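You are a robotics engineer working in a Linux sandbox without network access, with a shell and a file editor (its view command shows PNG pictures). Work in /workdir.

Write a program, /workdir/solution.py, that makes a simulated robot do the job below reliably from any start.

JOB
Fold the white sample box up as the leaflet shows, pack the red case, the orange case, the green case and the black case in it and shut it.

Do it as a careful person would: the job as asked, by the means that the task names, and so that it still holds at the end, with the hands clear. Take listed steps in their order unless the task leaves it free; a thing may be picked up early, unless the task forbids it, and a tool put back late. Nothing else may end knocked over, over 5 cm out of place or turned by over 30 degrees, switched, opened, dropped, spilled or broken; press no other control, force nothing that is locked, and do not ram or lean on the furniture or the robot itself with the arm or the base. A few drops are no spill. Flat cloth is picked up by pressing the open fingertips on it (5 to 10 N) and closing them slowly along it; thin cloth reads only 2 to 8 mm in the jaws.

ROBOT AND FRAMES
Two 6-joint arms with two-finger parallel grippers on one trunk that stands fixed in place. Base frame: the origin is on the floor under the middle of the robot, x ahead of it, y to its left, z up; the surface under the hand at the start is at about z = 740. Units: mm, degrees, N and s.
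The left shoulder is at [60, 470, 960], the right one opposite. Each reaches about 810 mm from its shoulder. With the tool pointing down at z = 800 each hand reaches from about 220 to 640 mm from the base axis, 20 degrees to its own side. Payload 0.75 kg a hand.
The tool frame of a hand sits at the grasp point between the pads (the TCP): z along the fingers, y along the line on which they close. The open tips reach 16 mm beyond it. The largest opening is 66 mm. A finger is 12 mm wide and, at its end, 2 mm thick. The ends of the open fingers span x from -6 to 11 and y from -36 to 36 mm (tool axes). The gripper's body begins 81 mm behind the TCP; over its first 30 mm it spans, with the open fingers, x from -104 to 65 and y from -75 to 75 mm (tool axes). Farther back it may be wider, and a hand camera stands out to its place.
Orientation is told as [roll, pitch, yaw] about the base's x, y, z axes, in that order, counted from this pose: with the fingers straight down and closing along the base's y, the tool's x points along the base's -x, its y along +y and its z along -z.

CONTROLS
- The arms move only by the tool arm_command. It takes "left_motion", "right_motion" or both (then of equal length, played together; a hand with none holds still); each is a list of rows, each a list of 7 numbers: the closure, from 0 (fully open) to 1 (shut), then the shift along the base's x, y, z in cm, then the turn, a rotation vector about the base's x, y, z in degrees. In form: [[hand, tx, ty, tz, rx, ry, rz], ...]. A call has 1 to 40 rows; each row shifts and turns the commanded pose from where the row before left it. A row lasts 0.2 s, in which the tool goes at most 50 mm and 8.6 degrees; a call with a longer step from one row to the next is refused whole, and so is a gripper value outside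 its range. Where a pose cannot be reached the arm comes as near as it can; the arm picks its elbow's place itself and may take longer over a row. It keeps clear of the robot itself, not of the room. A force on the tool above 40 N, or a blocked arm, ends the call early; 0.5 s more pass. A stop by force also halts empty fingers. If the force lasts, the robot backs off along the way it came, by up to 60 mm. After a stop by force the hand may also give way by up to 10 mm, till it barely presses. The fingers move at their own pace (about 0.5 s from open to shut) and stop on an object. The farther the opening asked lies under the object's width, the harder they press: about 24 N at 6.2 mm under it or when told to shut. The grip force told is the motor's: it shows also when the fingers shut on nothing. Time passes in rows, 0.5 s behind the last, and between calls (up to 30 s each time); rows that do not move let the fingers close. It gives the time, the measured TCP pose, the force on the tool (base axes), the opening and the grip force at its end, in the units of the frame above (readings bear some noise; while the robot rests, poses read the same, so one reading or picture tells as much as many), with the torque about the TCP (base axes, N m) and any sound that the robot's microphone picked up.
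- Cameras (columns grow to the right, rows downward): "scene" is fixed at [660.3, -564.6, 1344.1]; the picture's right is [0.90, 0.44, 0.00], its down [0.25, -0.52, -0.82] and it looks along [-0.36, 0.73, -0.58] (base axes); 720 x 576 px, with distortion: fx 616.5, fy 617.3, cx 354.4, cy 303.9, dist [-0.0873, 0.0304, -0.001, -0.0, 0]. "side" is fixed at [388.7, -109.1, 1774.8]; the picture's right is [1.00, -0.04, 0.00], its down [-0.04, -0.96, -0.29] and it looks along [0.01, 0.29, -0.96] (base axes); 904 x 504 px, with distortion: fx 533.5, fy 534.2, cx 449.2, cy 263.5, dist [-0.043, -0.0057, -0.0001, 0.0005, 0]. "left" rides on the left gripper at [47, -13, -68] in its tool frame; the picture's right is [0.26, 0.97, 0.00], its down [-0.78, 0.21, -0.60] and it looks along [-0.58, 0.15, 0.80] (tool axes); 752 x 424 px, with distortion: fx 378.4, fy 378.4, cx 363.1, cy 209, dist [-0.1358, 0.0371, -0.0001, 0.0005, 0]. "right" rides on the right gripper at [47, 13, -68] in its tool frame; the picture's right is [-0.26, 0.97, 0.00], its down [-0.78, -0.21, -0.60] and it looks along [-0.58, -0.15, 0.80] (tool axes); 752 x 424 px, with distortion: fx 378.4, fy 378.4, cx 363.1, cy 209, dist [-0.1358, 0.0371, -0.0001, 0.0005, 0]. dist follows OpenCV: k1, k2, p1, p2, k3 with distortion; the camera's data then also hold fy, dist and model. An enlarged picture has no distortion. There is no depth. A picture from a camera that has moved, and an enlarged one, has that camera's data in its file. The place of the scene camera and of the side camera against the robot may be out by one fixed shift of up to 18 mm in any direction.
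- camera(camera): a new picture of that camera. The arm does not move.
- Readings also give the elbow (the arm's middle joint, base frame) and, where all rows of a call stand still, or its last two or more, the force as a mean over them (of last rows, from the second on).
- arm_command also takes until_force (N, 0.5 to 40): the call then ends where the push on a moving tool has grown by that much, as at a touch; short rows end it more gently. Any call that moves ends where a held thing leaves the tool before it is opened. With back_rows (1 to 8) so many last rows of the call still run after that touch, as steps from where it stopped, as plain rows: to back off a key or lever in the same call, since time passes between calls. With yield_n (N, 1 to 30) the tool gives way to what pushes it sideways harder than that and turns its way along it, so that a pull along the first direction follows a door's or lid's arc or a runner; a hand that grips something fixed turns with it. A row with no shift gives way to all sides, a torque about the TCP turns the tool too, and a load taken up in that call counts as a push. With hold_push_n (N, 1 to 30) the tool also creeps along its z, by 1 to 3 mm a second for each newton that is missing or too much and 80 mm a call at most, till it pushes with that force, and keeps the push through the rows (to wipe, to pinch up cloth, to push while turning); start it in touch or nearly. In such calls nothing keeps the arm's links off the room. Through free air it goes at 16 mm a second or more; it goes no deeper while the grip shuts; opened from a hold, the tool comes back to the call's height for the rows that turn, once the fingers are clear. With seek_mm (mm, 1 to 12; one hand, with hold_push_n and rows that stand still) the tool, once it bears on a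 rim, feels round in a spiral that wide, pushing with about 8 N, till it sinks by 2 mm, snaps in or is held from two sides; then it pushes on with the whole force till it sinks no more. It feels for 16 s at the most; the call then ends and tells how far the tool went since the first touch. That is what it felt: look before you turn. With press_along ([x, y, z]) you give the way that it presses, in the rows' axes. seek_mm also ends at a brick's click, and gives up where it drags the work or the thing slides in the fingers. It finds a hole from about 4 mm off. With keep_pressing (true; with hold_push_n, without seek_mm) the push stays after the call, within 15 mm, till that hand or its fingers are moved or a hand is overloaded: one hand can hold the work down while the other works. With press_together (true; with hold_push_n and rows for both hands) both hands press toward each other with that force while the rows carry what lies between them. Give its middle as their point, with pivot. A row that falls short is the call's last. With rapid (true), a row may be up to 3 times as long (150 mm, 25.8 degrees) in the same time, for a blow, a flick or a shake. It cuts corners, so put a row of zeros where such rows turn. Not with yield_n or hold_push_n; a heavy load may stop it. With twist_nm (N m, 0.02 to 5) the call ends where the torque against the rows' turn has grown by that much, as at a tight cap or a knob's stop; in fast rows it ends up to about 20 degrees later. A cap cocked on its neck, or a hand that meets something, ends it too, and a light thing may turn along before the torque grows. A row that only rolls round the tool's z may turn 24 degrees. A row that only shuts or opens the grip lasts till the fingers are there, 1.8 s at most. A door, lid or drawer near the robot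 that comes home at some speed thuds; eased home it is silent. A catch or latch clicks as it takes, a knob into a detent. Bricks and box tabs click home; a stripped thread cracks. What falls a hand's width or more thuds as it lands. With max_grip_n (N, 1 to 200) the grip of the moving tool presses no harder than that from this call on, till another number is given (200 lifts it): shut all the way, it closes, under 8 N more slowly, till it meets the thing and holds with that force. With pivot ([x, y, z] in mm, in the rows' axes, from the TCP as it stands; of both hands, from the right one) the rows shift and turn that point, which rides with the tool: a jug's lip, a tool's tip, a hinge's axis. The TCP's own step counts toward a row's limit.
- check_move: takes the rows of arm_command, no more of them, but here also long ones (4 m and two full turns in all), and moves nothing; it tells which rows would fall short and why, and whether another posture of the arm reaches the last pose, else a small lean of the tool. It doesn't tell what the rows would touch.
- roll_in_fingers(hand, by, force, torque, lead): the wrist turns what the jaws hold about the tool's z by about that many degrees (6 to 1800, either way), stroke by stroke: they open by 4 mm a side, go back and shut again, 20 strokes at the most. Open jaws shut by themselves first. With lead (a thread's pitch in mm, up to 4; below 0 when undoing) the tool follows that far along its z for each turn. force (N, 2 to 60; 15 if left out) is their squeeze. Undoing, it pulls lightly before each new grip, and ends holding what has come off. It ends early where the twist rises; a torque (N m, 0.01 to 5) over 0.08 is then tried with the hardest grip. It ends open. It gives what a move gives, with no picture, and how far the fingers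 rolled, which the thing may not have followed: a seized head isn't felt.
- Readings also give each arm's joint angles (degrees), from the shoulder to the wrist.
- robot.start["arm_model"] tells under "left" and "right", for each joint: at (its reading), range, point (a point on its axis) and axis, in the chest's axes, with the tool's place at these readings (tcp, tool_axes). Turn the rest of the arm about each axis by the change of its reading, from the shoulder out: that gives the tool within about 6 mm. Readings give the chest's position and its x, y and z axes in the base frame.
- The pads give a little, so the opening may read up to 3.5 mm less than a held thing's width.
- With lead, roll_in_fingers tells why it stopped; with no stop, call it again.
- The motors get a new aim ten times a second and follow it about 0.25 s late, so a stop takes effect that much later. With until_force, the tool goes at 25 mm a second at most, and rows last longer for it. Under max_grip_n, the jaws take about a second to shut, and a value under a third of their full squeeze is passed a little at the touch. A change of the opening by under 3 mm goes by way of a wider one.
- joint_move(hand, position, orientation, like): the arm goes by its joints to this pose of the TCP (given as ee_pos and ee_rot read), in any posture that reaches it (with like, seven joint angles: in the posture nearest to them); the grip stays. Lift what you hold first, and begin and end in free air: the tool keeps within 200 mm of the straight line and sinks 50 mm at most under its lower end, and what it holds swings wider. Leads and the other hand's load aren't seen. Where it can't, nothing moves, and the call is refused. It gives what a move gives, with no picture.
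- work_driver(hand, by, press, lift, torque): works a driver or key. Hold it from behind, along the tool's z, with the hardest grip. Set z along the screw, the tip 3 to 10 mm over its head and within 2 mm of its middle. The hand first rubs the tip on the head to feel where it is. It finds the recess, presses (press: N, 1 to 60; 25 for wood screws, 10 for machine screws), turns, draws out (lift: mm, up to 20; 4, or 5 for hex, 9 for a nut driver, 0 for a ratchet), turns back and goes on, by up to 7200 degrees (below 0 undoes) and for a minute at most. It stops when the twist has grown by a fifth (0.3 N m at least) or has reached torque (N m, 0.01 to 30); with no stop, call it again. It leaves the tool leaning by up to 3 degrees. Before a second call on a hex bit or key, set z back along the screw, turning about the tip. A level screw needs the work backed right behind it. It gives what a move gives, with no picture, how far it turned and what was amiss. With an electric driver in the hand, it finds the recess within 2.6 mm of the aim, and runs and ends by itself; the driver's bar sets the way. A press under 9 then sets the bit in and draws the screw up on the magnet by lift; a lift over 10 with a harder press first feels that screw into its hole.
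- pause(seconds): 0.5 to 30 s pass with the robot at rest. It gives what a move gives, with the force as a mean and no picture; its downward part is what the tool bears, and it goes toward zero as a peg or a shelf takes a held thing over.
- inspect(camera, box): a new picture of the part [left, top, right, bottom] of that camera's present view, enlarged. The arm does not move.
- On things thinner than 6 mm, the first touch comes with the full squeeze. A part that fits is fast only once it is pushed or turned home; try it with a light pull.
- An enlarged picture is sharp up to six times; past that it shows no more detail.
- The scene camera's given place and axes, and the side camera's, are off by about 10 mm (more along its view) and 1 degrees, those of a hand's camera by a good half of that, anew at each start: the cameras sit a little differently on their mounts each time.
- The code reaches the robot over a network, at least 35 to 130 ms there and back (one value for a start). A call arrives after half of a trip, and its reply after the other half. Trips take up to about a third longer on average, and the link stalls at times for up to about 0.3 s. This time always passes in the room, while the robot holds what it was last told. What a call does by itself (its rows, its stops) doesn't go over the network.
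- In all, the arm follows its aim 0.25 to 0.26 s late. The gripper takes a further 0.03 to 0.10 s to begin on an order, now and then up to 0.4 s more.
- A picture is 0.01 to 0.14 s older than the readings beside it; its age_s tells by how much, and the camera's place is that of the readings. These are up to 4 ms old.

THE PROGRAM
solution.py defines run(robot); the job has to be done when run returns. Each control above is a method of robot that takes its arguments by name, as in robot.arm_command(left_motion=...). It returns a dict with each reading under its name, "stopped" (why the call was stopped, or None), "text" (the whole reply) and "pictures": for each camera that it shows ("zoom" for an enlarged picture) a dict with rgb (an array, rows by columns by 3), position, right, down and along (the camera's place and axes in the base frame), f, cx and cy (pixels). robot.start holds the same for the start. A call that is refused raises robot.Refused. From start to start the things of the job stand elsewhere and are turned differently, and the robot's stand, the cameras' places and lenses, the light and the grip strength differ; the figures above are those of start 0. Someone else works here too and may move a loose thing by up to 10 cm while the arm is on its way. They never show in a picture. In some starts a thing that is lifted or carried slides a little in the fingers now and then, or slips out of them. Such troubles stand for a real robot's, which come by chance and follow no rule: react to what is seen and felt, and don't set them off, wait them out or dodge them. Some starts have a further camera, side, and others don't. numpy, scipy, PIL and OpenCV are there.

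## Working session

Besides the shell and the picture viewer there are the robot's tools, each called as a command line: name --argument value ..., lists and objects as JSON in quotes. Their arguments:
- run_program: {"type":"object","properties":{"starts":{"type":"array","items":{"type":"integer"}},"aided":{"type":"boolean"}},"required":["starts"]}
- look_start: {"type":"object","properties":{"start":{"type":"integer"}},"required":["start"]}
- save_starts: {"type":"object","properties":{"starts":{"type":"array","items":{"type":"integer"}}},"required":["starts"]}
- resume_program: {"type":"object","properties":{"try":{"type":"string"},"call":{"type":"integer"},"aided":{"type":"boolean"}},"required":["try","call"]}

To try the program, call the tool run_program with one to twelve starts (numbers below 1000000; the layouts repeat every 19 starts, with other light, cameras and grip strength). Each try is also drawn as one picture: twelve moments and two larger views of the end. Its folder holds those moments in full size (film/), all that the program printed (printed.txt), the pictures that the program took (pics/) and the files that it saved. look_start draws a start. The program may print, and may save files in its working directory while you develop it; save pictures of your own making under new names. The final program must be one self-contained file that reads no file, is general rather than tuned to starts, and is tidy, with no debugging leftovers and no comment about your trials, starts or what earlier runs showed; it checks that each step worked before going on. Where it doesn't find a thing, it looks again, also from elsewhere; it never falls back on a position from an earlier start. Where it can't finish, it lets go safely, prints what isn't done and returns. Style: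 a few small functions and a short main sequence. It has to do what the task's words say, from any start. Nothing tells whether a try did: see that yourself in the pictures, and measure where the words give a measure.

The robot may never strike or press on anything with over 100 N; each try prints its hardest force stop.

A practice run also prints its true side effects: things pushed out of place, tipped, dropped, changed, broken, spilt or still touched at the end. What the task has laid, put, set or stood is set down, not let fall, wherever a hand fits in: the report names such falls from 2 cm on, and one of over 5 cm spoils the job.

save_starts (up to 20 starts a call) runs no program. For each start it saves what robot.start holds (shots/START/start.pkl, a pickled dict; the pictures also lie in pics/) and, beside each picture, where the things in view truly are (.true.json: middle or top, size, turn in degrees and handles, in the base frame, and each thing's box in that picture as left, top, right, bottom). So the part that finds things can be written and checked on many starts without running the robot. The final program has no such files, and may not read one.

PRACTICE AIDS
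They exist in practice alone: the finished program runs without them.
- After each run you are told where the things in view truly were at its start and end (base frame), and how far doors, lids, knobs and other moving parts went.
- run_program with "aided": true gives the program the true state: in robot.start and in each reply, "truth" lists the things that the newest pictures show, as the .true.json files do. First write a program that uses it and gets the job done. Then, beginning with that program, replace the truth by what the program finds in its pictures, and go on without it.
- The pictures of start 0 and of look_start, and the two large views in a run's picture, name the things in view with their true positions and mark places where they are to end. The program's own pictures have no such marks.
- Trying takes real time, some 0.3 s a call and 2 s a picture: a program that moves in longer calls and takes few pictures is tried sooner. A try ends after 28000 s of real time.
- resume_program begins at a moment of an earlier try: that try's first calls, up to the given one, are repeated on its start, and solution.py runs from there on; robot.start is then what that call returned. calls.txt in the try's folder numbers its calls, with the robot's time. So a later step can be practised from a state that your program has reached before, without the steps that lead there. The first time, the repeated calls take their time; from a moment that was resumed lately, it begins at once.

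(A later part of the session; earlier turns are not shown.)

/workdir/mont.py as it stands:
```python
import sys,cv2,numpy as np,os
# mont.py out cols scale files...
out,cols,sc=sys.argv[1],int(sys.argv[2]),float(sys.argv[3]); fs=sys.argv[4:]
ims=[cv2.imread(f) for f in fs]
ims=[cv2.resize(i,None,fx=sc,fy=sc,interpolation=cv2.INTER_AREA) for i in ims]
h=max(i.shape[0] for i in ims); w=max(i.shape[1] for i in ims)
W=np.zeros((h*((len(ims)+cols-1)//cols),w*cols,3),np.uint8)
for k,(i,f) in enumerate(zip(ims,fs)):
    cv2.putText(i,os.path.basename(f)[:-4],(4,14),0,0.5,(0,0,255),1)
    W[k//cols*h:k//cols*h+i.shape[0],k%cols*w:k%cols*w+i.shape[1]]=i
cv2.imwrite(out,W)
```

```bash
cd /workdir; sed -n '170,251p' runs/083_start150/log.txt | cut -c1-200; for d in runs/07[567]_* runs/083_*; do echo -n "$(basename $d | sed 's/_start/:/') $(grep -o 'LOCKED.*' $d/log.txt | cut -c8-) | "; done
```

```text
[298 712s] look side 0.72 E(379 49 y44) fe-~96 | T(375 52 741 y44 t0) s+=87 s-=90 fe+=84 fe-=87 be+=87 be-=85 F=51 rim=56 in=33
[299 712s] look left 0.62 E(378 49 y44) fe-~96 | T(375 52 741 y44 t0) s+=87 s-=90 fe+=84 fe-=87 be+=87 be-=85 F=51 rim=56 in=33
[301 718s] strip [3.  3.2 3.5 4.4 4.6] table 20 25 T(375 52 741 y44 t0) s+=87 s-=90 fe+=84 fe-=87 be+=87 be-=85 F=51 rim=56 in=33
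[301 718s] pz tip [ -9.9 -44.6 172.4] err [-0.2  1.2 -1. ] f [-18.  24.  -5.] w 65.7 0.0
[303 718s] snap pz T(375 52 741 y44 t0) s+=87 s-=90 fe+=84 fe-=87 be+=87 be-=85 F=51 rim=56 in=33
[303 718s] pin 4.0 -1 15 [ 52.5 141.1]
[306 726s] pin tip [15.5  7.4  5.1] err [-0.5 -0.3  1. ] f [ 3. -3. 18.] w 7.2 0.1
[306 726s] roll 2.5 -1 30 [ 52.5 141.1]
[308 729s] look right 0.98 E(380 48 y44) fe-~96 | T(377 51 741 y44 t0) s+=87 s-=90 fe+=84 fe-=87 be+=87 be-=85 F=51 rim=56 in=33
[311 741s] pr tip [-45.2 -64.7   4.7] err [-7.2  1.3 -4.8] f [-12. -10.  12.] w 8.5 18.0
[313 741s] snap pr T(377 52 741 y45 t0) s+=89 s-=88 fe+=90 fe-=90 be+=87 be-=85 F=90 rim=71 in=109
[314 744s] ps tip [-43.8 -65.    4.3] err [-5.8 -0.5 -5.2] f [-3. -3.  8.] w 12.9 0.0
[316 744s] snap ps T(378 52 741 y45 t0) s+=89 s-=88 fe+=90 fe-=90 be+=87 be-=85 F=90 rim=70 in=108
[318 747s]   middle -4.0
[318 747s] press 3.9 -1 14 [ 52.  139.9]
[323 755s] pp tip [ 58.1 -61.9  45.5] err [-1.9  1.   3.5] f [ 13. -10.  28.] w 0.0 16.9
[325 755s] snap pp T(378 51 742 y45 t0) s+=89 s-=88 fe+=90 fe-=90 be+=83 be-=85 F=89 rim=71 in=106
[326 758s] ps tip [-42.9 -66.3   3.8] err [-4.9 -1.8 -5.7] f [-5. -7.  5.] w 13.4 0.1
[328 758s] snap ps T(378 50 742 y46 t0) s+=89 s-=88 fe+=90 fe-=90 be+=83 be-=85 F=90 rim=71 in=106
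[329 761s] ps tip [-42.8 -66.6   3.7] err [-4.8 -2.1 -5.8] f [-1. -3.  3.] w 12.9 0.0
[331 761s] snap ps T(378 50 741 y46 t0) s+=89 s-=88 fe+=90 fe-=90 be+=83 be-=85 F=90 rim=71 in=106
[332 764s]   middle -7.4
[332 764s] press 3.9 -1 14 [ 52.  139.9]
[337 769s] pp tip [ 59.6 -59.9  45. ] err [-0.4 -0.2  3. ] f [12. -9. 25.] w 0.0 16.7
[339 769s] snap pp T(378 50 742 y46 t0) s+=89 s-=88 fe+=90 fe-=90 be+=83 be-=85 F=89 rim=71 in=106
[340 772s] ps tip [-42.7 -66.4   3.7] err [-4.7 -1.9 -5.8] f [-1. -2.  4.] w 13.1 0.0
[342 772s] snap ps T(378 49 742 y46 t0) s+=89 s-=88 fe+=90 fe-=90 be+=83 be-=85 F=89 rim=71 in=106
[343 775s] ps tip [-42.7 -66.1   3.7] err [-4.7 -1.6 -5.8] f [-0. -2.  5.] w 14.0 1.0
[345 775s] snap ps T(378 49 741 y46 t0) s+=89 s-=88 fe+=90 fe-=90 be+=83 be-=85 F=90 rim=71 in=106
[346 777s]   middle 2.1
[346 777s] press 3.9 -1 14 [ 52.  139.9]
[351 783s] pp tip [ 59.3 -71.4  47.5] err [-0.7 -2.3  5.5] f [11. -9. 26.] w 0.0 15.9
[353 783s] snap pp T(378 49 742 y46 t0) s+=89 s-=88 fe+=90 fe-=90 be+=83 be-=85 F=89 rim=71 in=105
[354 786s] ps tip [-42.6 -67.2   3.6] err [-4.6 -2.7 -5.9] f [-2. -7.  5.] w 13.3 0.0
[356 786s] snap ps T(378 49 741 y46 t0) s+=89 s-=88 fe+=90 fe-=90 be+=83 be-=85 F=89 rim=71 in=106
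[357 789s] ps tip [-42.7 -66.8   3.5] err [-4.7 -2.3 -6. ] f [-1. -4.  5.] w 13.2 0.1
[359 789s] snap ps T(378 49 741 y46 t0) s+=89 s-=88 fe+=90 fe-=90 be+=83 be-=85 F=90 rim=71 in=106
[367 800s] look side 0.63 E(377 52 y46) rim~80 in~99 | T(373 55 742 y46 t0) s+=88 s-=88 fe+=90 fe-=90 be+=83 be-=85 F=90 rim=70 in=106
[368 800s] look left 0.76 E(377 52 y46) rim~80 in~100 | T(373 55 742 y46 t0) s+=88 s-=88 fe+=90 fe-=90 be+=83 be-=85 F=90 rim=70 in=106
[370 804s] strip [20.  20.4 21.1 22.7 23.3] table 20 25 T(373 55 742 y46 t0) s+=88 s-=88 fe+=90 fe-=90 be+=83 be-=85 F=90 rim=70 in=106
[371 804s] look side 0.62 E(377 52 y46) rim~80 in~99 | T(373 55 742 y46 t0) s+=88 s-=88 fe+=90 fe-=90 be+=83 be-=85 F=90 rim=70 in=106
[372 804s] look left 0.57 E(377 52 y46) rim~80 in~99 | T(373 55 742 y46 t0) s+=88 s-=88 fe+=90 fe-=90 be+=83 be-=85 F=90 rim=70 in=106
[372 804s] pz tip [ -9.1 -45.1 172.8] err [-0.8  0.6 -0. ] f [-18.  24.  -6.] w 65.6 0.1
[374 804s] snap pz T(373 55 742 y46 t0) s+=88 s-=88 fe+=90 fe-=90 be+=83 be-=85 F=90 rim=70 in=106
[374 804s]   middle -3.0
[374 804s] press 4.0 -1 8 [ 89.4 267.6]
[379 810s] pp tip [ 59.4 -64.6  45.3] err [-0.6 -0.6  3.3] f [10. -8. 27.] w 0.0 16.2
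[381 810s] snap pp T(373 55 742 y46 t1) s+=88 s-=88 fe+=90 fe-=90 be+=83 be-=85 F=89 rim=72 in=104
[384 814s] look side 0.65 E(377 52 y46) rim~80 in~99 | T(373 55 742 y46 t0) s+=88 s-=88 fe+=90 fe-=90 be+=83 be-=85 F=89 rim=71 in=105
[385 814s] look left 0.51 E(377 52 y46) rim~80 in~99 | T(373 55 742 y46 t0) s+=88 s-=88 fe+=90 fe-=90 be+=83 be-=85 F=89 rim=71 in=105
[387 817s] look left 0.56 E(377 52 y46) rim~79 in~98 | T(373 55 742 y46 t0) s+=88 s-=88 fe+=90 fe-=90 be+=83 be-=85 F=89 rim=71 in=105
[389 820s] strip [20.  20.3 21.  22.8 22.9] table 20 25 T(373 55 742 y46 t0) s+=88 s-=88 fe+=90 fe-=90 be+=83 be-=85 F=89 rim=71 in=105
[390 820s] look side 0.63 E(377 52 y46) rim~81 in~100 | T(373 55 742 y46 t0) s+=88 s-=88 fe+=90 fe-=90 be+=83 be-=85 F=89 rim=71 in=105
[391 820s] look left 0.56 E(377 52 y46) rim~81 in~100 | T(373 55 742 y46 t0) s+=88 s-=88 fe+=90 fe-=90 be+=83 be-=85 F=89 rim=71 in=105
[391 820s] pz tip [ -6.7 -43.5 169.4] err [ 1.9  1.4 -3.6] f [-18.  23.  -5.] w 65.9 0.0
[393 820s] snap pz T(373 55 742 y46 t0) s+=88 s-=88 fe+=90 fe-=90 be+=83 be-=85 F=89 rim=71 in=105
[393 820s]   middle -7.0
[393 820s] press 3.9 -1 14 [ 89.4 269.7]
[397 827s] pp tip [ 59.  -60.   43.7] err [-1.  -0.1  1.7] f [-1.  2. 23.] w 0.0 15.2
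[399 827s] snap pp T(373 55 742 y46 t0) s+=88 s-=88 fe+=90 fe-=90 be+=83 be-=85 F=89 rim=71 in=104
[402 830s] look side 0.66 E(377 52 y46) rim~80 in~99 | T(373 55 742 y46 t0) s+=88 s-=88 fe+=90 fe-=90 be+=83 be-=85 F=89 rim=71 in=104
[403 830s] look left 0.54 E(377 52 y46) rim~80 in~99 | T(373 55 742 y46 t0) s+=88 s-=88 fe+=90 fe-=90 be+=83 be-=85 F=89 rim=71 in=104
[405 834s] look left 0.57 E(377 52 y46) rim~79 in~99 | T(373 55 742 y46 t0) s+=88 s-=88 fe+=90 fe-=90 be+=83 be-=85 F=89 rim=71 in=104
[407 837s] strip [19.9 20.2 21.  22.8 23.1] table 20 25 T(373 55 742 y46 t0) s+=88 s-=88 fe+=90 fe-=90 be+=83 be-=85 F=89 rim=71 in=104
[408 837s] look side 0.66 E(377 52 y46) rim~80 in~99 | T(373 55 742 y46 t0) s+=88 s-=88 fe+=90 fe-=90 be+=83 be-=85 F=89 rim=71 in=104
[409 837s] look left 0.51 E(377 52 y46) rim~80 in~99 | T(373 55 742 y46 t0) s+=88 s-=88 fe+=90 fe-=90 be+=83 be-=85 F=89 rim=71 in=104
[411 839s] look left 0.55 E(377 52 y46) rim~80 in~99 | T(373 55 742 y46 t0) s+=88 s-=88 fe+=90 fe-=90 be+=83 be-=85 F=89 rim=71 in=104
[411 839s] pz tip [ -6.7  37.7 157.2] err [ 1.7 -2.9  0.9] f [ 12. -16.  -0.] w 65.7 0.0
[413 839s] snap pz T(373 55 742 y46 t0) s+=88 s-=88 fe+=90 fe-=90 be+=83 be-=85 F=89 rim=71 in=104
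[413 839s]   middle 1.0
[413 839s] press 3.9 -1 14 [ 89.6 268.7]
[418 846s] pp tip [ 59.5 -68.   46.5] err [-0.5  0.   4.5] f [11. -9. 25.] w 0.0 16.8
[420 846s] snap pp T(373 55 742 y46 t1) s+=88 s-=88 fe+=90 fe-=90 be+=83 be-=85 F=89 rim=72 in=104
[423 849s] look side 0.67 E(377 52 y46) rim~81 | T(373 55 742 y46 t0) s+=88 s-=88 fe+=90 fe-=90 be+=83 be-=85 F=89 rim=71 in=104
[424 849s] look left 0.62 E(377 52 y46) rim~80 | T(373 55 742 y46 t0) s+=88 s-=88 fe+=90 fe-=90 be+=83 be-=85 F=89 rim=71 in=104
[426 853s] strip [20.2 20.4 21.  22.7 23.1] table 20 25 T(373 55 742 y46 t0) s+=88 s-=88 fe+=90 fe-=90 be+=83 be-=85 F=89 rim=71 in=104
[427 853s] look side 0.67 E(377 52 y46) rim~80 in~99 | T(373 55 742 y46 t0) s+=88 s-=88 fe+=90 fe-=90 be+=83 be-=85 F=89 rim=71 in=104
[428 853s] look left 0.52 E(377 52 y46) rim~80 in~99 | T(373 55 742 y46 t0) s+=88 s-=88 fe+=90 fe-=90 be+=83 be-=85 F=89 rim=71 in=104
[430 855s] look left 0.57 E(377 52 y46) rim~80 in~99 | T(373 55 742 y46 t0) s+=88 s-=88 fe+=90 fe-=90 be+=83 be-=85 F=89 rim=71 in=104
[430 855s] pz tip [ -7.1  38.3 157.7] err [ 1.1 -1.1  2. ] f [ 12. -16.  -0.] w 65.8 0.0
[432 855s] snap pz T(373 55 742 y46 t0) s+=88 s-=88 fe+=90 fe-=90 be+=83 be-=85 F=89 rim=71 in=104
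[432 855s] LOCKED 3 False
075:101 1 True | 075:110 0 True | 075:76 0 True | 075:77 0 True | 075:92 0 True | 075:94 0 True | 075:97 0 True | 075:98 0 True | 076:118 0 True | 076:119 0 True | 076:121 0 True | 076:122 0 True | 076:123 0 True | 076:124 1 True | 076:125 0 True | 076:126 0 True | 076:127 0 True | 076:128 0 True | 076:129 0 True | 076:131 0 True | 077:118 0 True | 077:129  | 077:133 0 True | 077:134 0 True | 077:135 0 True | 077:136 1 True | 077:138 1 True | 077:144 1 True | 077:147 0 True | 077:149 0 True | 077:150 0 True | 077:151 0 True | 083:133 0 True | 083:150 3 False | 083:153 0 True | 083:154 1 True | 083:157 0 True | 083:158 0 True | 083:159 0 True | 083:160 0 True | 083:161 0 True | 083:165 0 True | 083:167 0 True | 083:169 2 True | 
```

```bash
cd /workdir && ls runs/083_start150/dbg | grep -E "^(31[2-6]|32[4-8]|37[34]|38[01])" | tr '\n' ' '; for d in 075_start101 076_start124 077_start136 077_start138 077_start144 083_start154 083_start169 083_start165 083_start160 083_start153; do echo; echo -n "$d: "; sed -n '/\] roll /,/LOCKED/p' runs/$d/log.txt | grep -E "snap p|click|pr tip" | sed -E 's/.*snap (p.) .*(F=[0-9]+) rim=([0-9]+) in=([0-9]+).*/\1:\3,\4/; s/.*click.*/CLICK/; s/.*pr tip (\[[^]]*\]).* w ([0-9.]+).*/\1w\2/' | cut -c1-30 | tr '\n' ' '; done; echo; sed -n '/^def jaws/,/^def stroke/p;/^def roll_path/,/^def tuck_path/p' src/e_fold.py; grep -n "'front'\|'rim'\|'inner'\|SLOT" src/c_box.py
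```

```text
312_zpr.jpg 313_ypr.jpg 315_zps.jpg 316_yps.jpg 324_zpp.jpg 325_ypp.jpg 327_zps.jpg 328_yps.jpg 373_zpz.jpg 374_ypz.jpg 380_zpp.jpg 381_ypp.jpg 
075_start101: [-40.9 -58.2  11.9]w21.7 pr:97,61 pz:56,34 [-43.8 -60.7   7.8]w16.6 pr:72,98 pz:80,99 CLICK pp:95,84 pz:95,84 
076_start124: [-43.7 -57.4   9.2]w22.5 pr:96,62 pz:79,100 CLICK pp:90,88 pz:93,86 
077_start136: [-42.8 -57.4   7.5]w22.0 pr:92,68 pz:78,101 CLICK pp:94,85 pz:94,84 
077_start138: [-44.3 -57.    5.6]w22.4 pr:90,71 pz:76,103 CLICK pp:88,91 pz:90,89 
077_start144: [-43.  -57.6   8.3]w22.7 pr:96,63 pz:54,35 [-45.1 -59.4   4.8]w18.7 pr:79,88 pz:79,100 CLICK pp:91,88 pz:92,87 
083_start154: [-41.6 -58.5  10.2]w19.5 pr:84,79 pz:76,103 CLICK pp:89,90 pz:90,89 
083_start169: [-42.4 -60.8  10.4]w22.9 pr:97,60 pz:56,35 pp:71,54 pz:56,35 pp:56,35 pz:56,35 [-45.7 -68.1   3.2]w8.1 pr:72,108 ps:77,102 CLICK pp:87,92 pz:89,90 
083_start165: [-45.  -63.8   5.4]w8.0 pr:73,107 ps:80,100 CLICK pz:80,99 
083_start160: [-42.9 -64.3   3.3]w8.3 pr:70,110 ps:70,106 pp:70,105 ps:70,106 CLICK ps:85,94 pz:86,94 
083_start153: [-42.9 -66.3   5.6]w8.4 pr:73,107 ps:77,102 CLICK pp:93,86 pz:94,86 
def jaws(place, stance, finger, y, z, roll, width, push=0., order=None, shove=0.):
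    """Waypoint with one fingertip at (y, z) of a hinge frame; a positive roll raises the outer finger."""
    rotation = turn(X * roll) @ hand_pose(Z, -Z, Y * stance)[:3, :3]
    middle = np.array([0, y, z]) - finger * width / 2 * np.array([0, cos(roll), sin(roll)])
    return place @ frame(rotation, middle), width if order is None else order, -push * Z - shove * place[:3, 1]


def perform(arm, path, **options):
    for speed, points in path:
        poses, widths, pushes = zip(*points)
        if speed:
            arm.follow(poses, widths, speed, pushes, free=speed >= 100, **options)
        else:
            arm.swing(poses[0], widths[0])


def opening(length, inside, roll, angle):
    """Opening at which the outer finger touches a flap while the inner one stands this far inside its crease."""
    lead = angle - roll
    at_edge = length * cos(lead) + inside * cos(roll) + HALF * sin(lead) - .1 * (length * sin(lead) - inside * sin(roll))
    at_tip = (HALF + inside * sin(angle) + HALF * cos(angle)) / sin(max(lead, 60))
    return max(at_edge, at_tip) if lead > 70 else at_edge


def stroke_steps(length, rest, inside):
def roll_path(place, stance, lean, front, slope):
    """The inner finger leads the inner wall over the ears and turns it down, while the outer finger comes down behind
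    the front wall and backs it. The last two points loosen and squeeze the doubled wall."""
    start = max(43 * cos(front) + max(47 * cos(slope), 0) + 20, 40)
    high, low, behind = (np.interp(slope, [100, 130], ends) for ends in ((65, 55), (46, 27), (29, 42)))
    ways = [((y, high + up), (y + behind, low + up)) for y, up in ((start + 8, 50), (start, 0), (5, 0), (-17, 0))] + \
        [((-30, 56), (1, min(35, low + 3)), 2), ((-37, 46), (-1, 24), 5), ((-35, 33), (-1, 18), 6),
         ((-30, 20), (0, 13), 6), ((-21, 9), (1, 9), 6), ((-8, 7), (2, 7), 4, 10),
         ((-11, 7), (2, 7), 2), ((-8, 7), (2, 7), 2, 6)]
    return [leaning(between(place @ frame(origin=X * 38), stance, *way), stance, lean) for way in ways]


def press_path(place, stance, lean, middle):
    """Shut fingers press on the wall's top above a tab, leaning away from the other hand."""
    return [(place @ hand_pose((-60, middle - 2, z), (.28, sin(lean), -cos(lean)), X * stance), 0, -push * Z)
            for z, push in ((100, 0), (56, 0), (44, 0), (42, 20))]


def pin_path(place, stance, lean, inside):
    """Shut fingers come down on the bottom and hold it, leaning away from the other hand."""
    return [leaning(jaws(place @ frame(origin=X * -16), stance, MIDDLE, -inside, z, 30, 10, push), stance, -lean)
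            for z, push in ((85, 0), (11, 0), (2, 0), (3, 15))]


def tuck_path(place, stance, lean, *_):
27:    'front': ('bottom', (0, -69), (-1, 0), both([(87.7, -112.5), (87.7, -69)])),
28:    'rim': ('front', (0, -112.1), (-1, 0), both([(83, -118.8), (83.3, -112.1)])),
29:    'inner': ('rim', (0, -118.8), (-1, 0), both([(80.4, -159.2), (83, -118.8)])),
40:    'front': [(87.7, -112.5), (87.7, -74)],
41:    'inner': [(0, -159.2), (30, -159.2), (32, -162.3), (63, -162.3), (65, -159.2), (80.4, -159.2), (83, -119)],
49:    **{name: [(0, PANELS[name][1][1]), (78, PANELS[name][1][1])] for name in ('front', 'rim', 'back', 'lid', 'flap')},
```

```bash
cd /workdir && D=runs/083_start150/dbg; python3 mont.py v/m.png 2 0.9 $D/327_zps.jpg $D/328_yps.jpg $D/373_zpz.jpg $D/374_ypz.jpg; for d in runs/07[567]_* runs/083_*; do echo; echo -n "$(basename $d | sed 's/_start/:/') "; sed -n '/\] roll /,/LOCKED/p' $d/log.txt | grep -E "snap p[rsp]|click|ps tip" | sed -E 's/.*snap (p.) .*rim=([0-9]+) in=([0-9]+).*/\1:\3/; s/.*click.*/C/; s/.*ps tip \[ *[-0-9.]+ +([-0-9.]+) +([-0-9.]+) *\].* w ([0-9.]+) ([0-9.]+).*/(\1 w\3)/' | cut -c1-24 | head -9 | tr '\n' ' '; done | grep ps; sed -n '/^def between/,/^def raise_path/p' src/e_fold.py
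```

```text
075:110 pr:117 (-70.8 w13.0) ps:115 pp:116 (-68.4 w12.6) ps:117 (-67.6 w13.1) ps:118 (-67.4 w13.3) 
075:76 pr:108 (-64.2 w13.1) ps:103 C pp:90 
075:77 pr:66 pr:109 (-66.8 w13.5) ps:108 pp:107 C (-68.6 w12.7) ps:88 
075:92 pr:107 (-63.4 w13.0) ps:100 C pp:86 
075:94 pr:107 (-65.2 w13.8) ps:101 C pp:91 
075:97 pr:109 (-65.3 w13.3) ps:107 C pp:95 
075:98 pr:110 C (-64.2 w13.4) ps:98 pp:84 
076:118 pr:108 (-64.6 w13.4) ps:102 C pp:89 
076:119 pr:73 pr:109 (-68. w12.8) ps:108 pp:105 C (-68.2 w13.1) ps:89 
076:121 pr:109 (-65.7 w13.2) ps:108 pp:108 (-64.8 w13.3) ps:108 C (-64.9 w13.6) ps:91 
076:122 pr:107 (-65. w12.9) ps:101 C pp:85 
076:123 pr:65 pr:106 (-66.6 w13.0) ps:101 C pp:88 
076:125 pr:58 pr:64 pr:108 (-65.7 w13.1) ps:99 C 
076:126 pr:103 (-66. w13.0) ps:106 pp:105 (-66.5 w12.9) ps:105 (-67.1 w13.0) ps:108 pp:107 
076:127 pr:66 pr:109 (-65.2 w13.0) ps:108 pp:108 (-65.9 w13.3) ps:107 C (-66.9 w13.0) 
076:128 pr:62 pr:109 (-70.1 w13.0) ps:102 C pp:92 
076:129 pr:64 pr:109 (-65.5 w12.4) ps:108 pp:104 (-64.7 w13.6) ps:104 (-65.3 w13.5) ps:105 
076:131 pr:110 (-64.3 w12.7) ps:108 pp:108 (-64.2 w13.0) ps:108 (-64.4 w13.0) ps:108 pp:108 
077:118 pr:74 pr:109 (-66. w13.0) ps:108 pp:107 (-65.9 w12.5) ps:107 (-65.9 w13.4) ps:108 
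077:133 pr:109 (-60.2 w14.2) ps:107 C pp:92 
077:134 pr:60 pr:110 (-68.8 w13.1) ps:108 pp:108 C (-69. w12.9) ps:89 
077:135 pr:109 (-65.2 w13.0) ps:101 C pp:88 
077:147 pr:60 pr:91 pr:107 (-67. w13.2) ps:108 pp:108 (-66.6 w13.1) ps:107 (-68.3 w13.5) 
077:149 pr:110 (-63.4 w13.4) ps:108 pp:108 C (-63.7 w12.4) ps:93 
077:150 pr:59 pr:102 pr:109 (-64. w12.8) ps:108 pp:104 (-63.7 w13.9) ps:106 (-64.6 w13.1) 
077:151 pr:106 (-65.8 w13.7) ps:103 C pp:89 
083:133 pr:109 (-63. w13.8) ps:104 C pp:89 
083:150 pr:60 pr:109 (-65. w12.9) ps:108 pp:106 (-66.3 w13.4) ps:106 (-66.6 w12.9) ps:106 
083:153 pr:107 (-66.6 w13.5) ps:102 C pp:86 
083:157 pr:108 (-66.3 w13.2) ps:102 C pp:90 
083:158 pr:61 pr:109 (-66.8 w13.2) ps:103 C pp:88 
083:159 pr:107 C (-64.3 w13.4) ps:96 
083:160 pr:110 (-64. w13.1) ps:106 pp:105 (-65. w12.6) ps:106 C (-66. w13.2) ps:94 
083:161 pr:109 (-65.7 w13.4) ps:102 C pp:93 
083:165 pr:107 (-66.1 w13.6) ps:100 C 
083:167 pr:70 pr:109 (-67.2 w13.2) ps:102 C pp:90 
083:169 pr:60 pp:54 pp:35 pr:108 (-66.3 w12.9) ps:102 C pp:92 
def between(place, stance, inner, outer, push=0., load=0.):
    """Waypoint with the two fingertips at these (y, z) of a hinge frame."""
    span = np.subtract(outer, inner)
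    width = min(np.linalg.norm(span), OPEN)
    return jaws(place, stance, INNER, *inner, heading(span), width, push, max(width - load, 0))


def let_go(arm, place, stance, inside, roll, by):
    """Open the fingers round the inner one, so that the flap springs back without dragging the box, and rise."""
    def at(width, z=HALF, push=0., order=None):
        return jaws(place, stance, INNER, -inside, z, roll, min(width, OPEN), push, order)

    place = under_finger(arm, place, inside)
    widths = np.linspace(arm.width, min(arm.width + by, OPEN), int(by / 5) + 2)
    perform(arm, [(90, [at(widths[0], push=8, order=arm.grip)] + [at(width, push=8) for width in widths[1:]] +
                   [at(widths[-1], 6), jaws(place, stance, INNER, -inside, 60, min(roll, 20), OPEN)])], max_grip_n=200)


def inner_finger(arm, place):
    """Where the inner fingertip stands in a hinge frame."""
    tip = np.linalg.inv(place) @ arm.tip
    return tip[:3, 3] - tip[:3, 1] * np.sign(tip[1, 1]) * arm.width / 2


def under_finger(arm, place, inside):
    """The hinge frame, slid along with the inner fingertip that stands this far inside its crease."""
    return place @ frame(origin=Y * (inner_finger(arm, place)[1] + inside))


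def stroke(arm, place, stance, length, rest, peak, hold, knack):
    """One finger holds the card down inside a crease while the other takes the flap by its edge and folds it over."""
    def at(roll, width, order=None, z=HALF, force=None, out=0., shove=0.):
        return jaws(place, stance, INNER, out - inside, z, roll, width, push if force is None else force, order, shove)

    push, out = np.interp(rest, [8, 20, 40], [20, 17, 15]), 5 * (rest > 8)
    bias, shove, squeeze, speed = knack
    inside = min(OPEN - 5 - length * cos(rest) - HALF * sin(rest), length - 3)
    width = stroke_steps(length, rest, inside)[0][2]
    first, start = np.interp(rest, [2, 6, 15], [bias - 170 / width, -120 / width, -.5]), min(width + 10, OPEN)
    perform(arm, [(0, [at(first, OPEN, z=65, force=0, out=out)]),
                  (100, [at(first, OPEN, z=28, force=0, out=out), at(first, start, z=9, force=0)])])
    arm.settle(at(first, start, z=9)[0], 3., 1)
    perform(arm, [(50, [at(first, start, z=1, force=0), at(first, start, force=15)])])
    log('  land', inner_finger(arm, place), 'in %.1f' % inside, arm.force.round())  #D
    place = place @ frame(origin=Z * np.clip(inner_finger(arm, place)[2] - HALF, -3, 3))
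    perform(arm, [(90, [at(first, width, width - 9, shove=shove - 2)] * 2)], max_grip_n=squeeze)
    log('  closed', inner_finger(arm, place), arm.force.round())  #D
    inside -= np.clip(width - arm.width + .5, -3, 6)
    place = under_finger(arm, place, inside)
    log('  held inside %.1f w %.1f sq %.0f' % (inside, arm.width, arm.squeeze))  #D
    steps = [step for step in stroke_steps(length, rest, inside) if step[0] <= peak]
    spare = arm.width - steps[0][2]
    points = [at(roll, width + spare, width + spare - np.interp(angle, [70, 115], [9, 3.2]),
                 shove=np.interp(angle, [25, 55], [shove, 2])) for angle, roll, width in steps]
    points = [(pose, order, force) for (pose, _, force), order in zip(points, np.minimum.accumulate([p[1] for p in points]))]
    gentle = sum(angle < 100 for angle, *_ in steps)
    perform(arm, [(speed, points[1:gentle])], max_grip_n=squeeze)
    if points[gentle:]:
        perform(arm, [(35, points[gentle:])], max_grip_n=200)
    angle, roll, _ = steps[-1]
    log('  part %.0f' % angle, inner_finger(arm, place), 'w %.1f/%.1f sq %.0f' % (arm.width, steps[-1][2], arm.squeeze))  #D
    arm.wait(hold)
    let_go(arm, place, stance, inside, roll, np.interp(angle, [40, 90, 140], [8, 20, 45]))


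def sweep(arm, place, stance, length, rest, goal, hold):
    """Fold a flap that already stands right over, the outer fingertip circling the crease."""
    inner = (-min(length + 4, OPEN - 3 - length * (cos(rest) - .1)), HALF)

    def at(angle, push=14.):
        radius, off = np.interp(angle, [rest, 100, 180], [12, 26, 28]), np.interp(angle, [rest, 100], [12, 2])
        return between(place, stance, inner, radius * np.array([cos(angle), sin(angle)]) +
                       off * np.array([sin(angle), -cos(angle)]), push)

    def open_at(z, push=0., wide=0.):
        return jaws(place, stance, INNER, inner[0] + wide, z, 1, OPEN, push)

    perform(arm, [(0, [open_at(75, wide=9)]), (100, [open_at(28, wide=9), open_at(9, wide=1)]), (40, [open_at(1), open_at(1, 13)]),
                  (55, [at(angle) for angle in np.linspace(rest + 10, goal, 14)])])
    log('  sweep', inner_finger(arm, place), arm.width, arm.squeeze, 'd %.0f' % inner[0], arm.force.round(), arm.q, arm.goal)  #D
    arm.wait(hold)
    place = under_finger(arm, place, -inner[0])
    perform(arm, [(90, [at(angle, 7) for angle in np.linspace(goal, 85, 8)] + [jaws(place, stance, INNER, inner[0], 9, 15, OPEN)]),
                  (100, [jaws(place, stance, INNER, inner[0], 70, 10, OPEN)])])


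def ray(angle, length):
    return length * np.array([cos(angle), sin(angle)])


def leaning(point, stance, lean):
    """The waypoint with the hand leaning along the wall, away from the hinge frame's middle."""
    pose, *rest = point
    return pose @ frame(turn(Y * lean * stance), -Z * 5 * abs(sin(lean))), *rest


def raise_path(place, stance, lean, front, slope):
```

View /workdir/v/m.png

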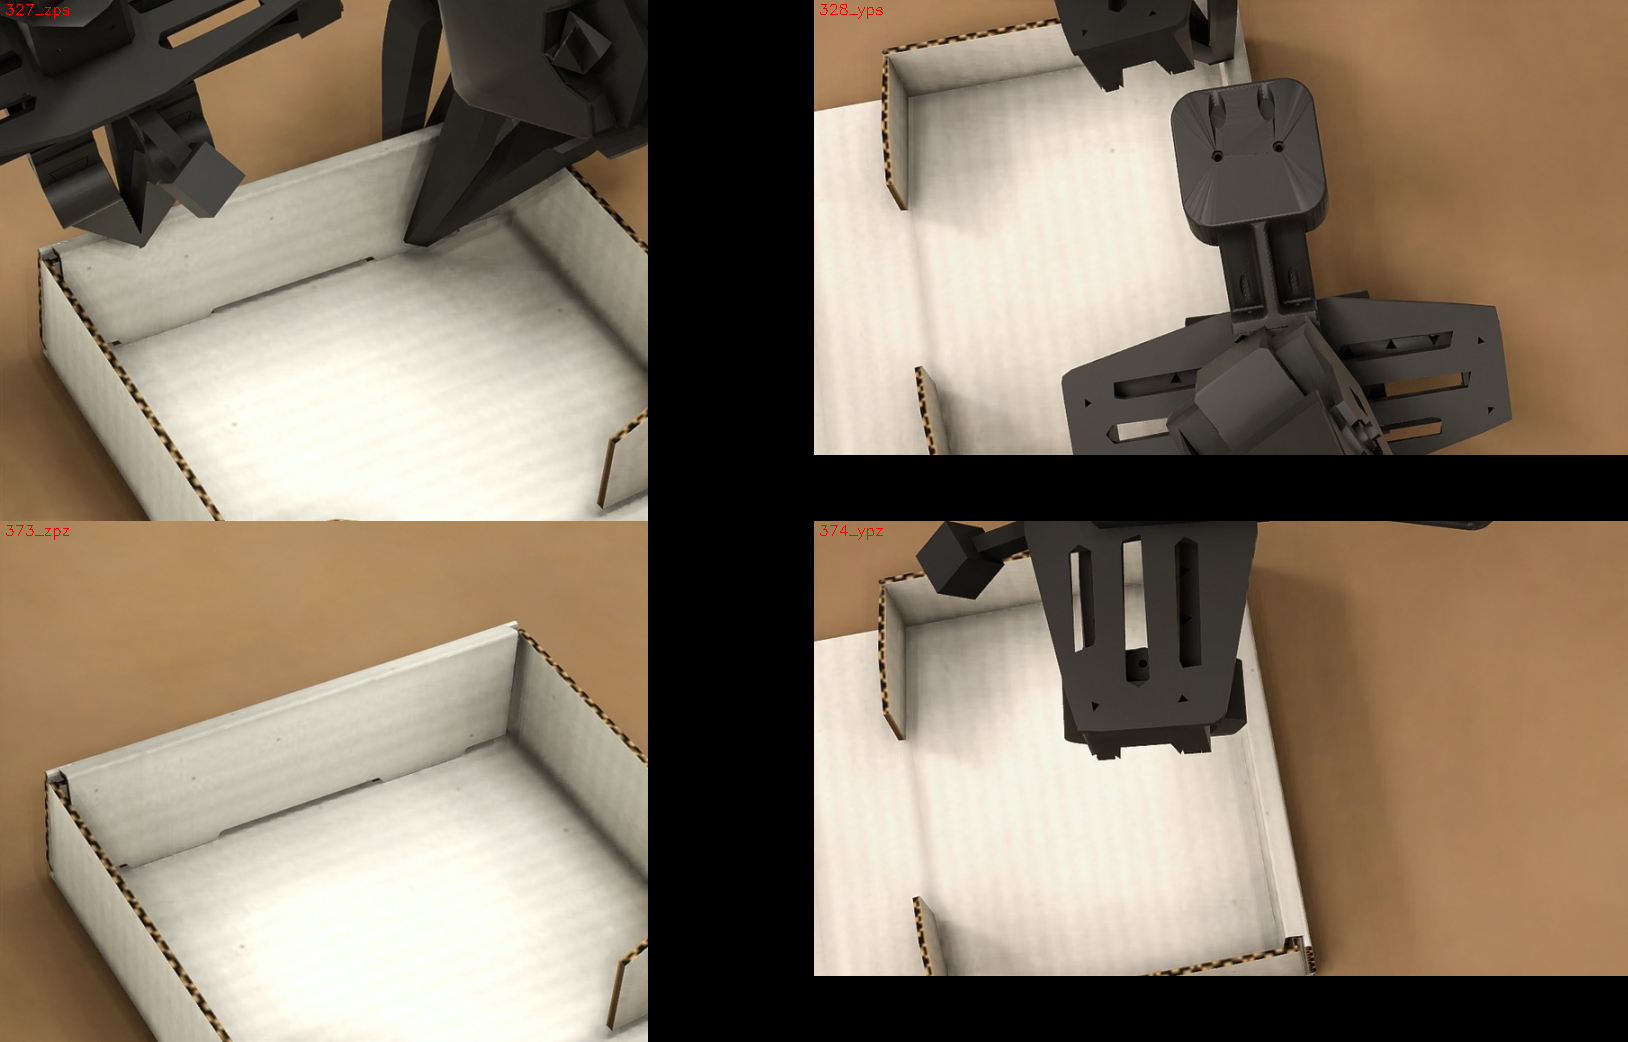

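```bash
cd /workdir && sed -n '/\] roll /,/LOCKED/p' runs/083_start169/log.txt | grep -E "strip|look|middle|roll" | cut -c1-170 | head -32; S=$(ls runs/083_start169/dbg/*strip.jpg | head -5 | tail -4); echo $S; python3 mont.py v/m.png 2 0.8 $S; sed -n '/^def raise_path/,/^def roll_path/p' src/e_fold.py
```

```text
[282 672s] roll 2.5 -1 30 [47.6 80.7]
[284 675s] look right 0.76 E(387 43 y44)  | T(383 44 741 y44 t0) s+=85 s-=83 fe+=84 fe-=84 be+=86 be-=85 F=46 rim=35
[298 702s] look scene 0.36 E(387 44 y45) in~69 fe+~94 rim~36 F~14 | T(383 45 742 y45 t0) s+=87 s-=84 fe+=85 fe-=84 be+=86 be-=85 F=51 rim=56 in=35
[300 706s] look left 0.68 E(406 24 y45) in~102 rim~83 fe-~90 F~98 | T(383 45 742 y45 t0) s+=87 s-=84 fe+=85 fe-=84 be+=86 be-=85 F=51 rim=56 in=35
[302 709s] strip [17.6 17.8 18.3 19.  19.3] table 21 25 T(383 45 742 y45 t0) s+=87 s-=84 fe+=85 fe-=84 be+=86 be-=85 F=51 rim=56 in=35
[303 709s] look scene 0.55 E(387 44 y45) in~99 rim~80 fe-~89 F~93 | T(383 45 742 y45 t0) s+=87 s-=84 fe+=85 fe-=84 be+=86 be-=85 F=51 rim=56 in=35
[304 709s] look left 0.48 E(387 44 y45) in~100 rim~81 fe-~89 F~92 | T(383 45 742 y45 t0) s+=87 s-=84 fe+=85 fe-=84 be+=86 be-=85 F=51 rim=56 in=35
[306 711s] look left 0.52 E(387 44 y45) in~100 rim~81 F~94 | T(383 45 742 y45 t0) s+=87 s-=84 fe+=85 fe-=84 be+=86 be-=85 F=51 rim=56 in=35
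[308 713s] look left 0.59 E(386 44 y45) in~100 fe-~89 rim~81 F~95 | T(383 45 742 y45 t0) s+=87 s-=84 fe+=85 fe-=84 be+=86 be-=85 F=51 rim=56 in=35
[310 713s]   middle -3.0
[320 724s] look scene 0.70 E(386 41 y44)  | T(384 43 741 y44 t0) s+=87 s-=84 fe+=84 fe-=84 be+=86 be-=85 F=46 rim=56 in=35
[321 724s] look left 0.71 E(386 41 y44)  | T(384 43 741 y44 t0) s+=87 s-=84 fe+=84 fe-=84 be+=86 be-=85 F=46 rim=56 in=35
[323 728s] strip [12.4 13.4 18.2 19.1 20.1] table 21 25 T(384 43 741 y44 t0) s+=87 s-=84 fe+=84 fe-=84 be+=86 be-=85 F=46 rim=56 in=35
[324 728s] look scene 0.55 E(387 41 y44) in~99 rim~80 fe-~89 F~94 | T(384 43 741 y44 t0) s+=87 s-=84 fe+=84 fe-=84 be+=86 be-=85 F=46 rim=56 in=35
[326 729s] look left 0.50 E(385 41 y44) in~99 rim~80 F~80 | T(384 43 741 y44 t0) s+=87 s-=84 fe+=84 fe-=84 be+=86 be-=85 F=46 rim=56 in=35
[327 729s] look scene 0.58 E(387 41 y44) in~99 fe-~89 rim~80 F~94 | T(384 43 741 y44 t0) s+=87 s-=84 fe+=84 fe-=84 be+=86 be-=85 F=46 rim=56 in=35
[329 732s] look left 0.61 E(386 41 y44) in~100 fe-~89 rim~81 F~95 | T(384 43 741 y44 t0) s+=87 s-=84 fe+=84 fe-=84 be+=86 be-=85 F=46 rim=56 in=35
[331 732s]   middle -7.0
[339 741s] look scene 0.73 E(387 41 y44) fe-~89 | T(384 43 741 y44 t0) s+=84 s-=84 fe+=84 fe-=84 be+=86 be-=85 F=40 rim=56 in=35
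[340 741s] look left 0.74 E(387 41 y44) s-~91 | T(384 43 741 y44 t0) s+=84 s-=84 fe+=84 fe-=84 be+=86 be-=85 F=40 rim=56 in=35
[342 744s] strip [1.8 2.  2.5 3.  3.2] table 21 25 T(384 43 741 y44 t0) s+=84 s-=84 fe+=84 fe-=84 be+=86 be-=85 F=40 rim=56 in=35
[347 751s] roll 2.5 -1 30 [ 42.9 131.2]
[349 754s] look right 0.74 E(389 42 y44) s-~91 | T(384 42 741 y44 t0) s+=84 s-=84 fe+=84 fe-=84 be+=86 be-=85 F=40 rim=56 in=35
[359 773s]   middle -2.7
[372 790s] look scene 0.66 E(378 54 y43) rim~80 in~99 | T(374 55 742 y43 t0) s+=89 s-=89 fe+=90 fe-=90 be+=86 be-=85 F=89 rim=89 in=90
[373 790s] look left 0.50 E(378 54 y43) rim~80 in~99 | T(374 55 742 y43 t0) s+=89 s-=89 fe+=90 fe-=90 be+=86 be-=85 F=89 rim=89 in=90
[375 793s] look left 0.72 E(378 54 y43) rim~79 in~98 | T(374 55 742 y43 t0) s+=89 s-=89 fe+=90 fe-=90 be+=86 be-=85 F=89 rim=89 in=90
runs/083_start169/dbg/302_strip.jpg runs/083_start169/dbg/323_strip.jpg runs/083_start169/dbg/342_strip.jpg runs/083_start169/dbg/702_strip.jpg
def raise_path(place, stance, lean, front, slope):
    """The outer pad tilts the inner wall upright; the fingers pinch it and draw the front wall up against the ears."""
    def at(point, roll, width, order=None):
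        return leaning(jaws(place @ frame(origin=X * 8), stance, OUTER, *point, roll, width, 0, order), stance, lean)

    angles = np.linspace(min(max(slope - 14, 5), 70), 85, 7)
    tips = [ray(front, 43) + ray(angle, np.interp(angle, [5, 45, 85], [36, 30, 22])) for angle in angles]
    rolls = np.interp(angles, [20, 85], [-30, 0])
    return [at(tips[0] + (26, 70), rolls[0], 48), at(tips[0] + (19, 4), rolls[0], 48), at(tips[0] + (9, 0), rolls[0], 48)] + \
        [at(*way) for way in zip(tips, rolls, np.linspace(48, 20, 7))] + \
        [at(ray(angle, 44) + (1.5, 21), 0, 3, 0) for angle in (front, *np.linspace(front, 100, 8))] + \
        [at((20, 68), 0, 28), at((44, 64), -10, 44), at((52, 105), -10, 44)]


def roll_path(place, stance, lean, front, slope):
```

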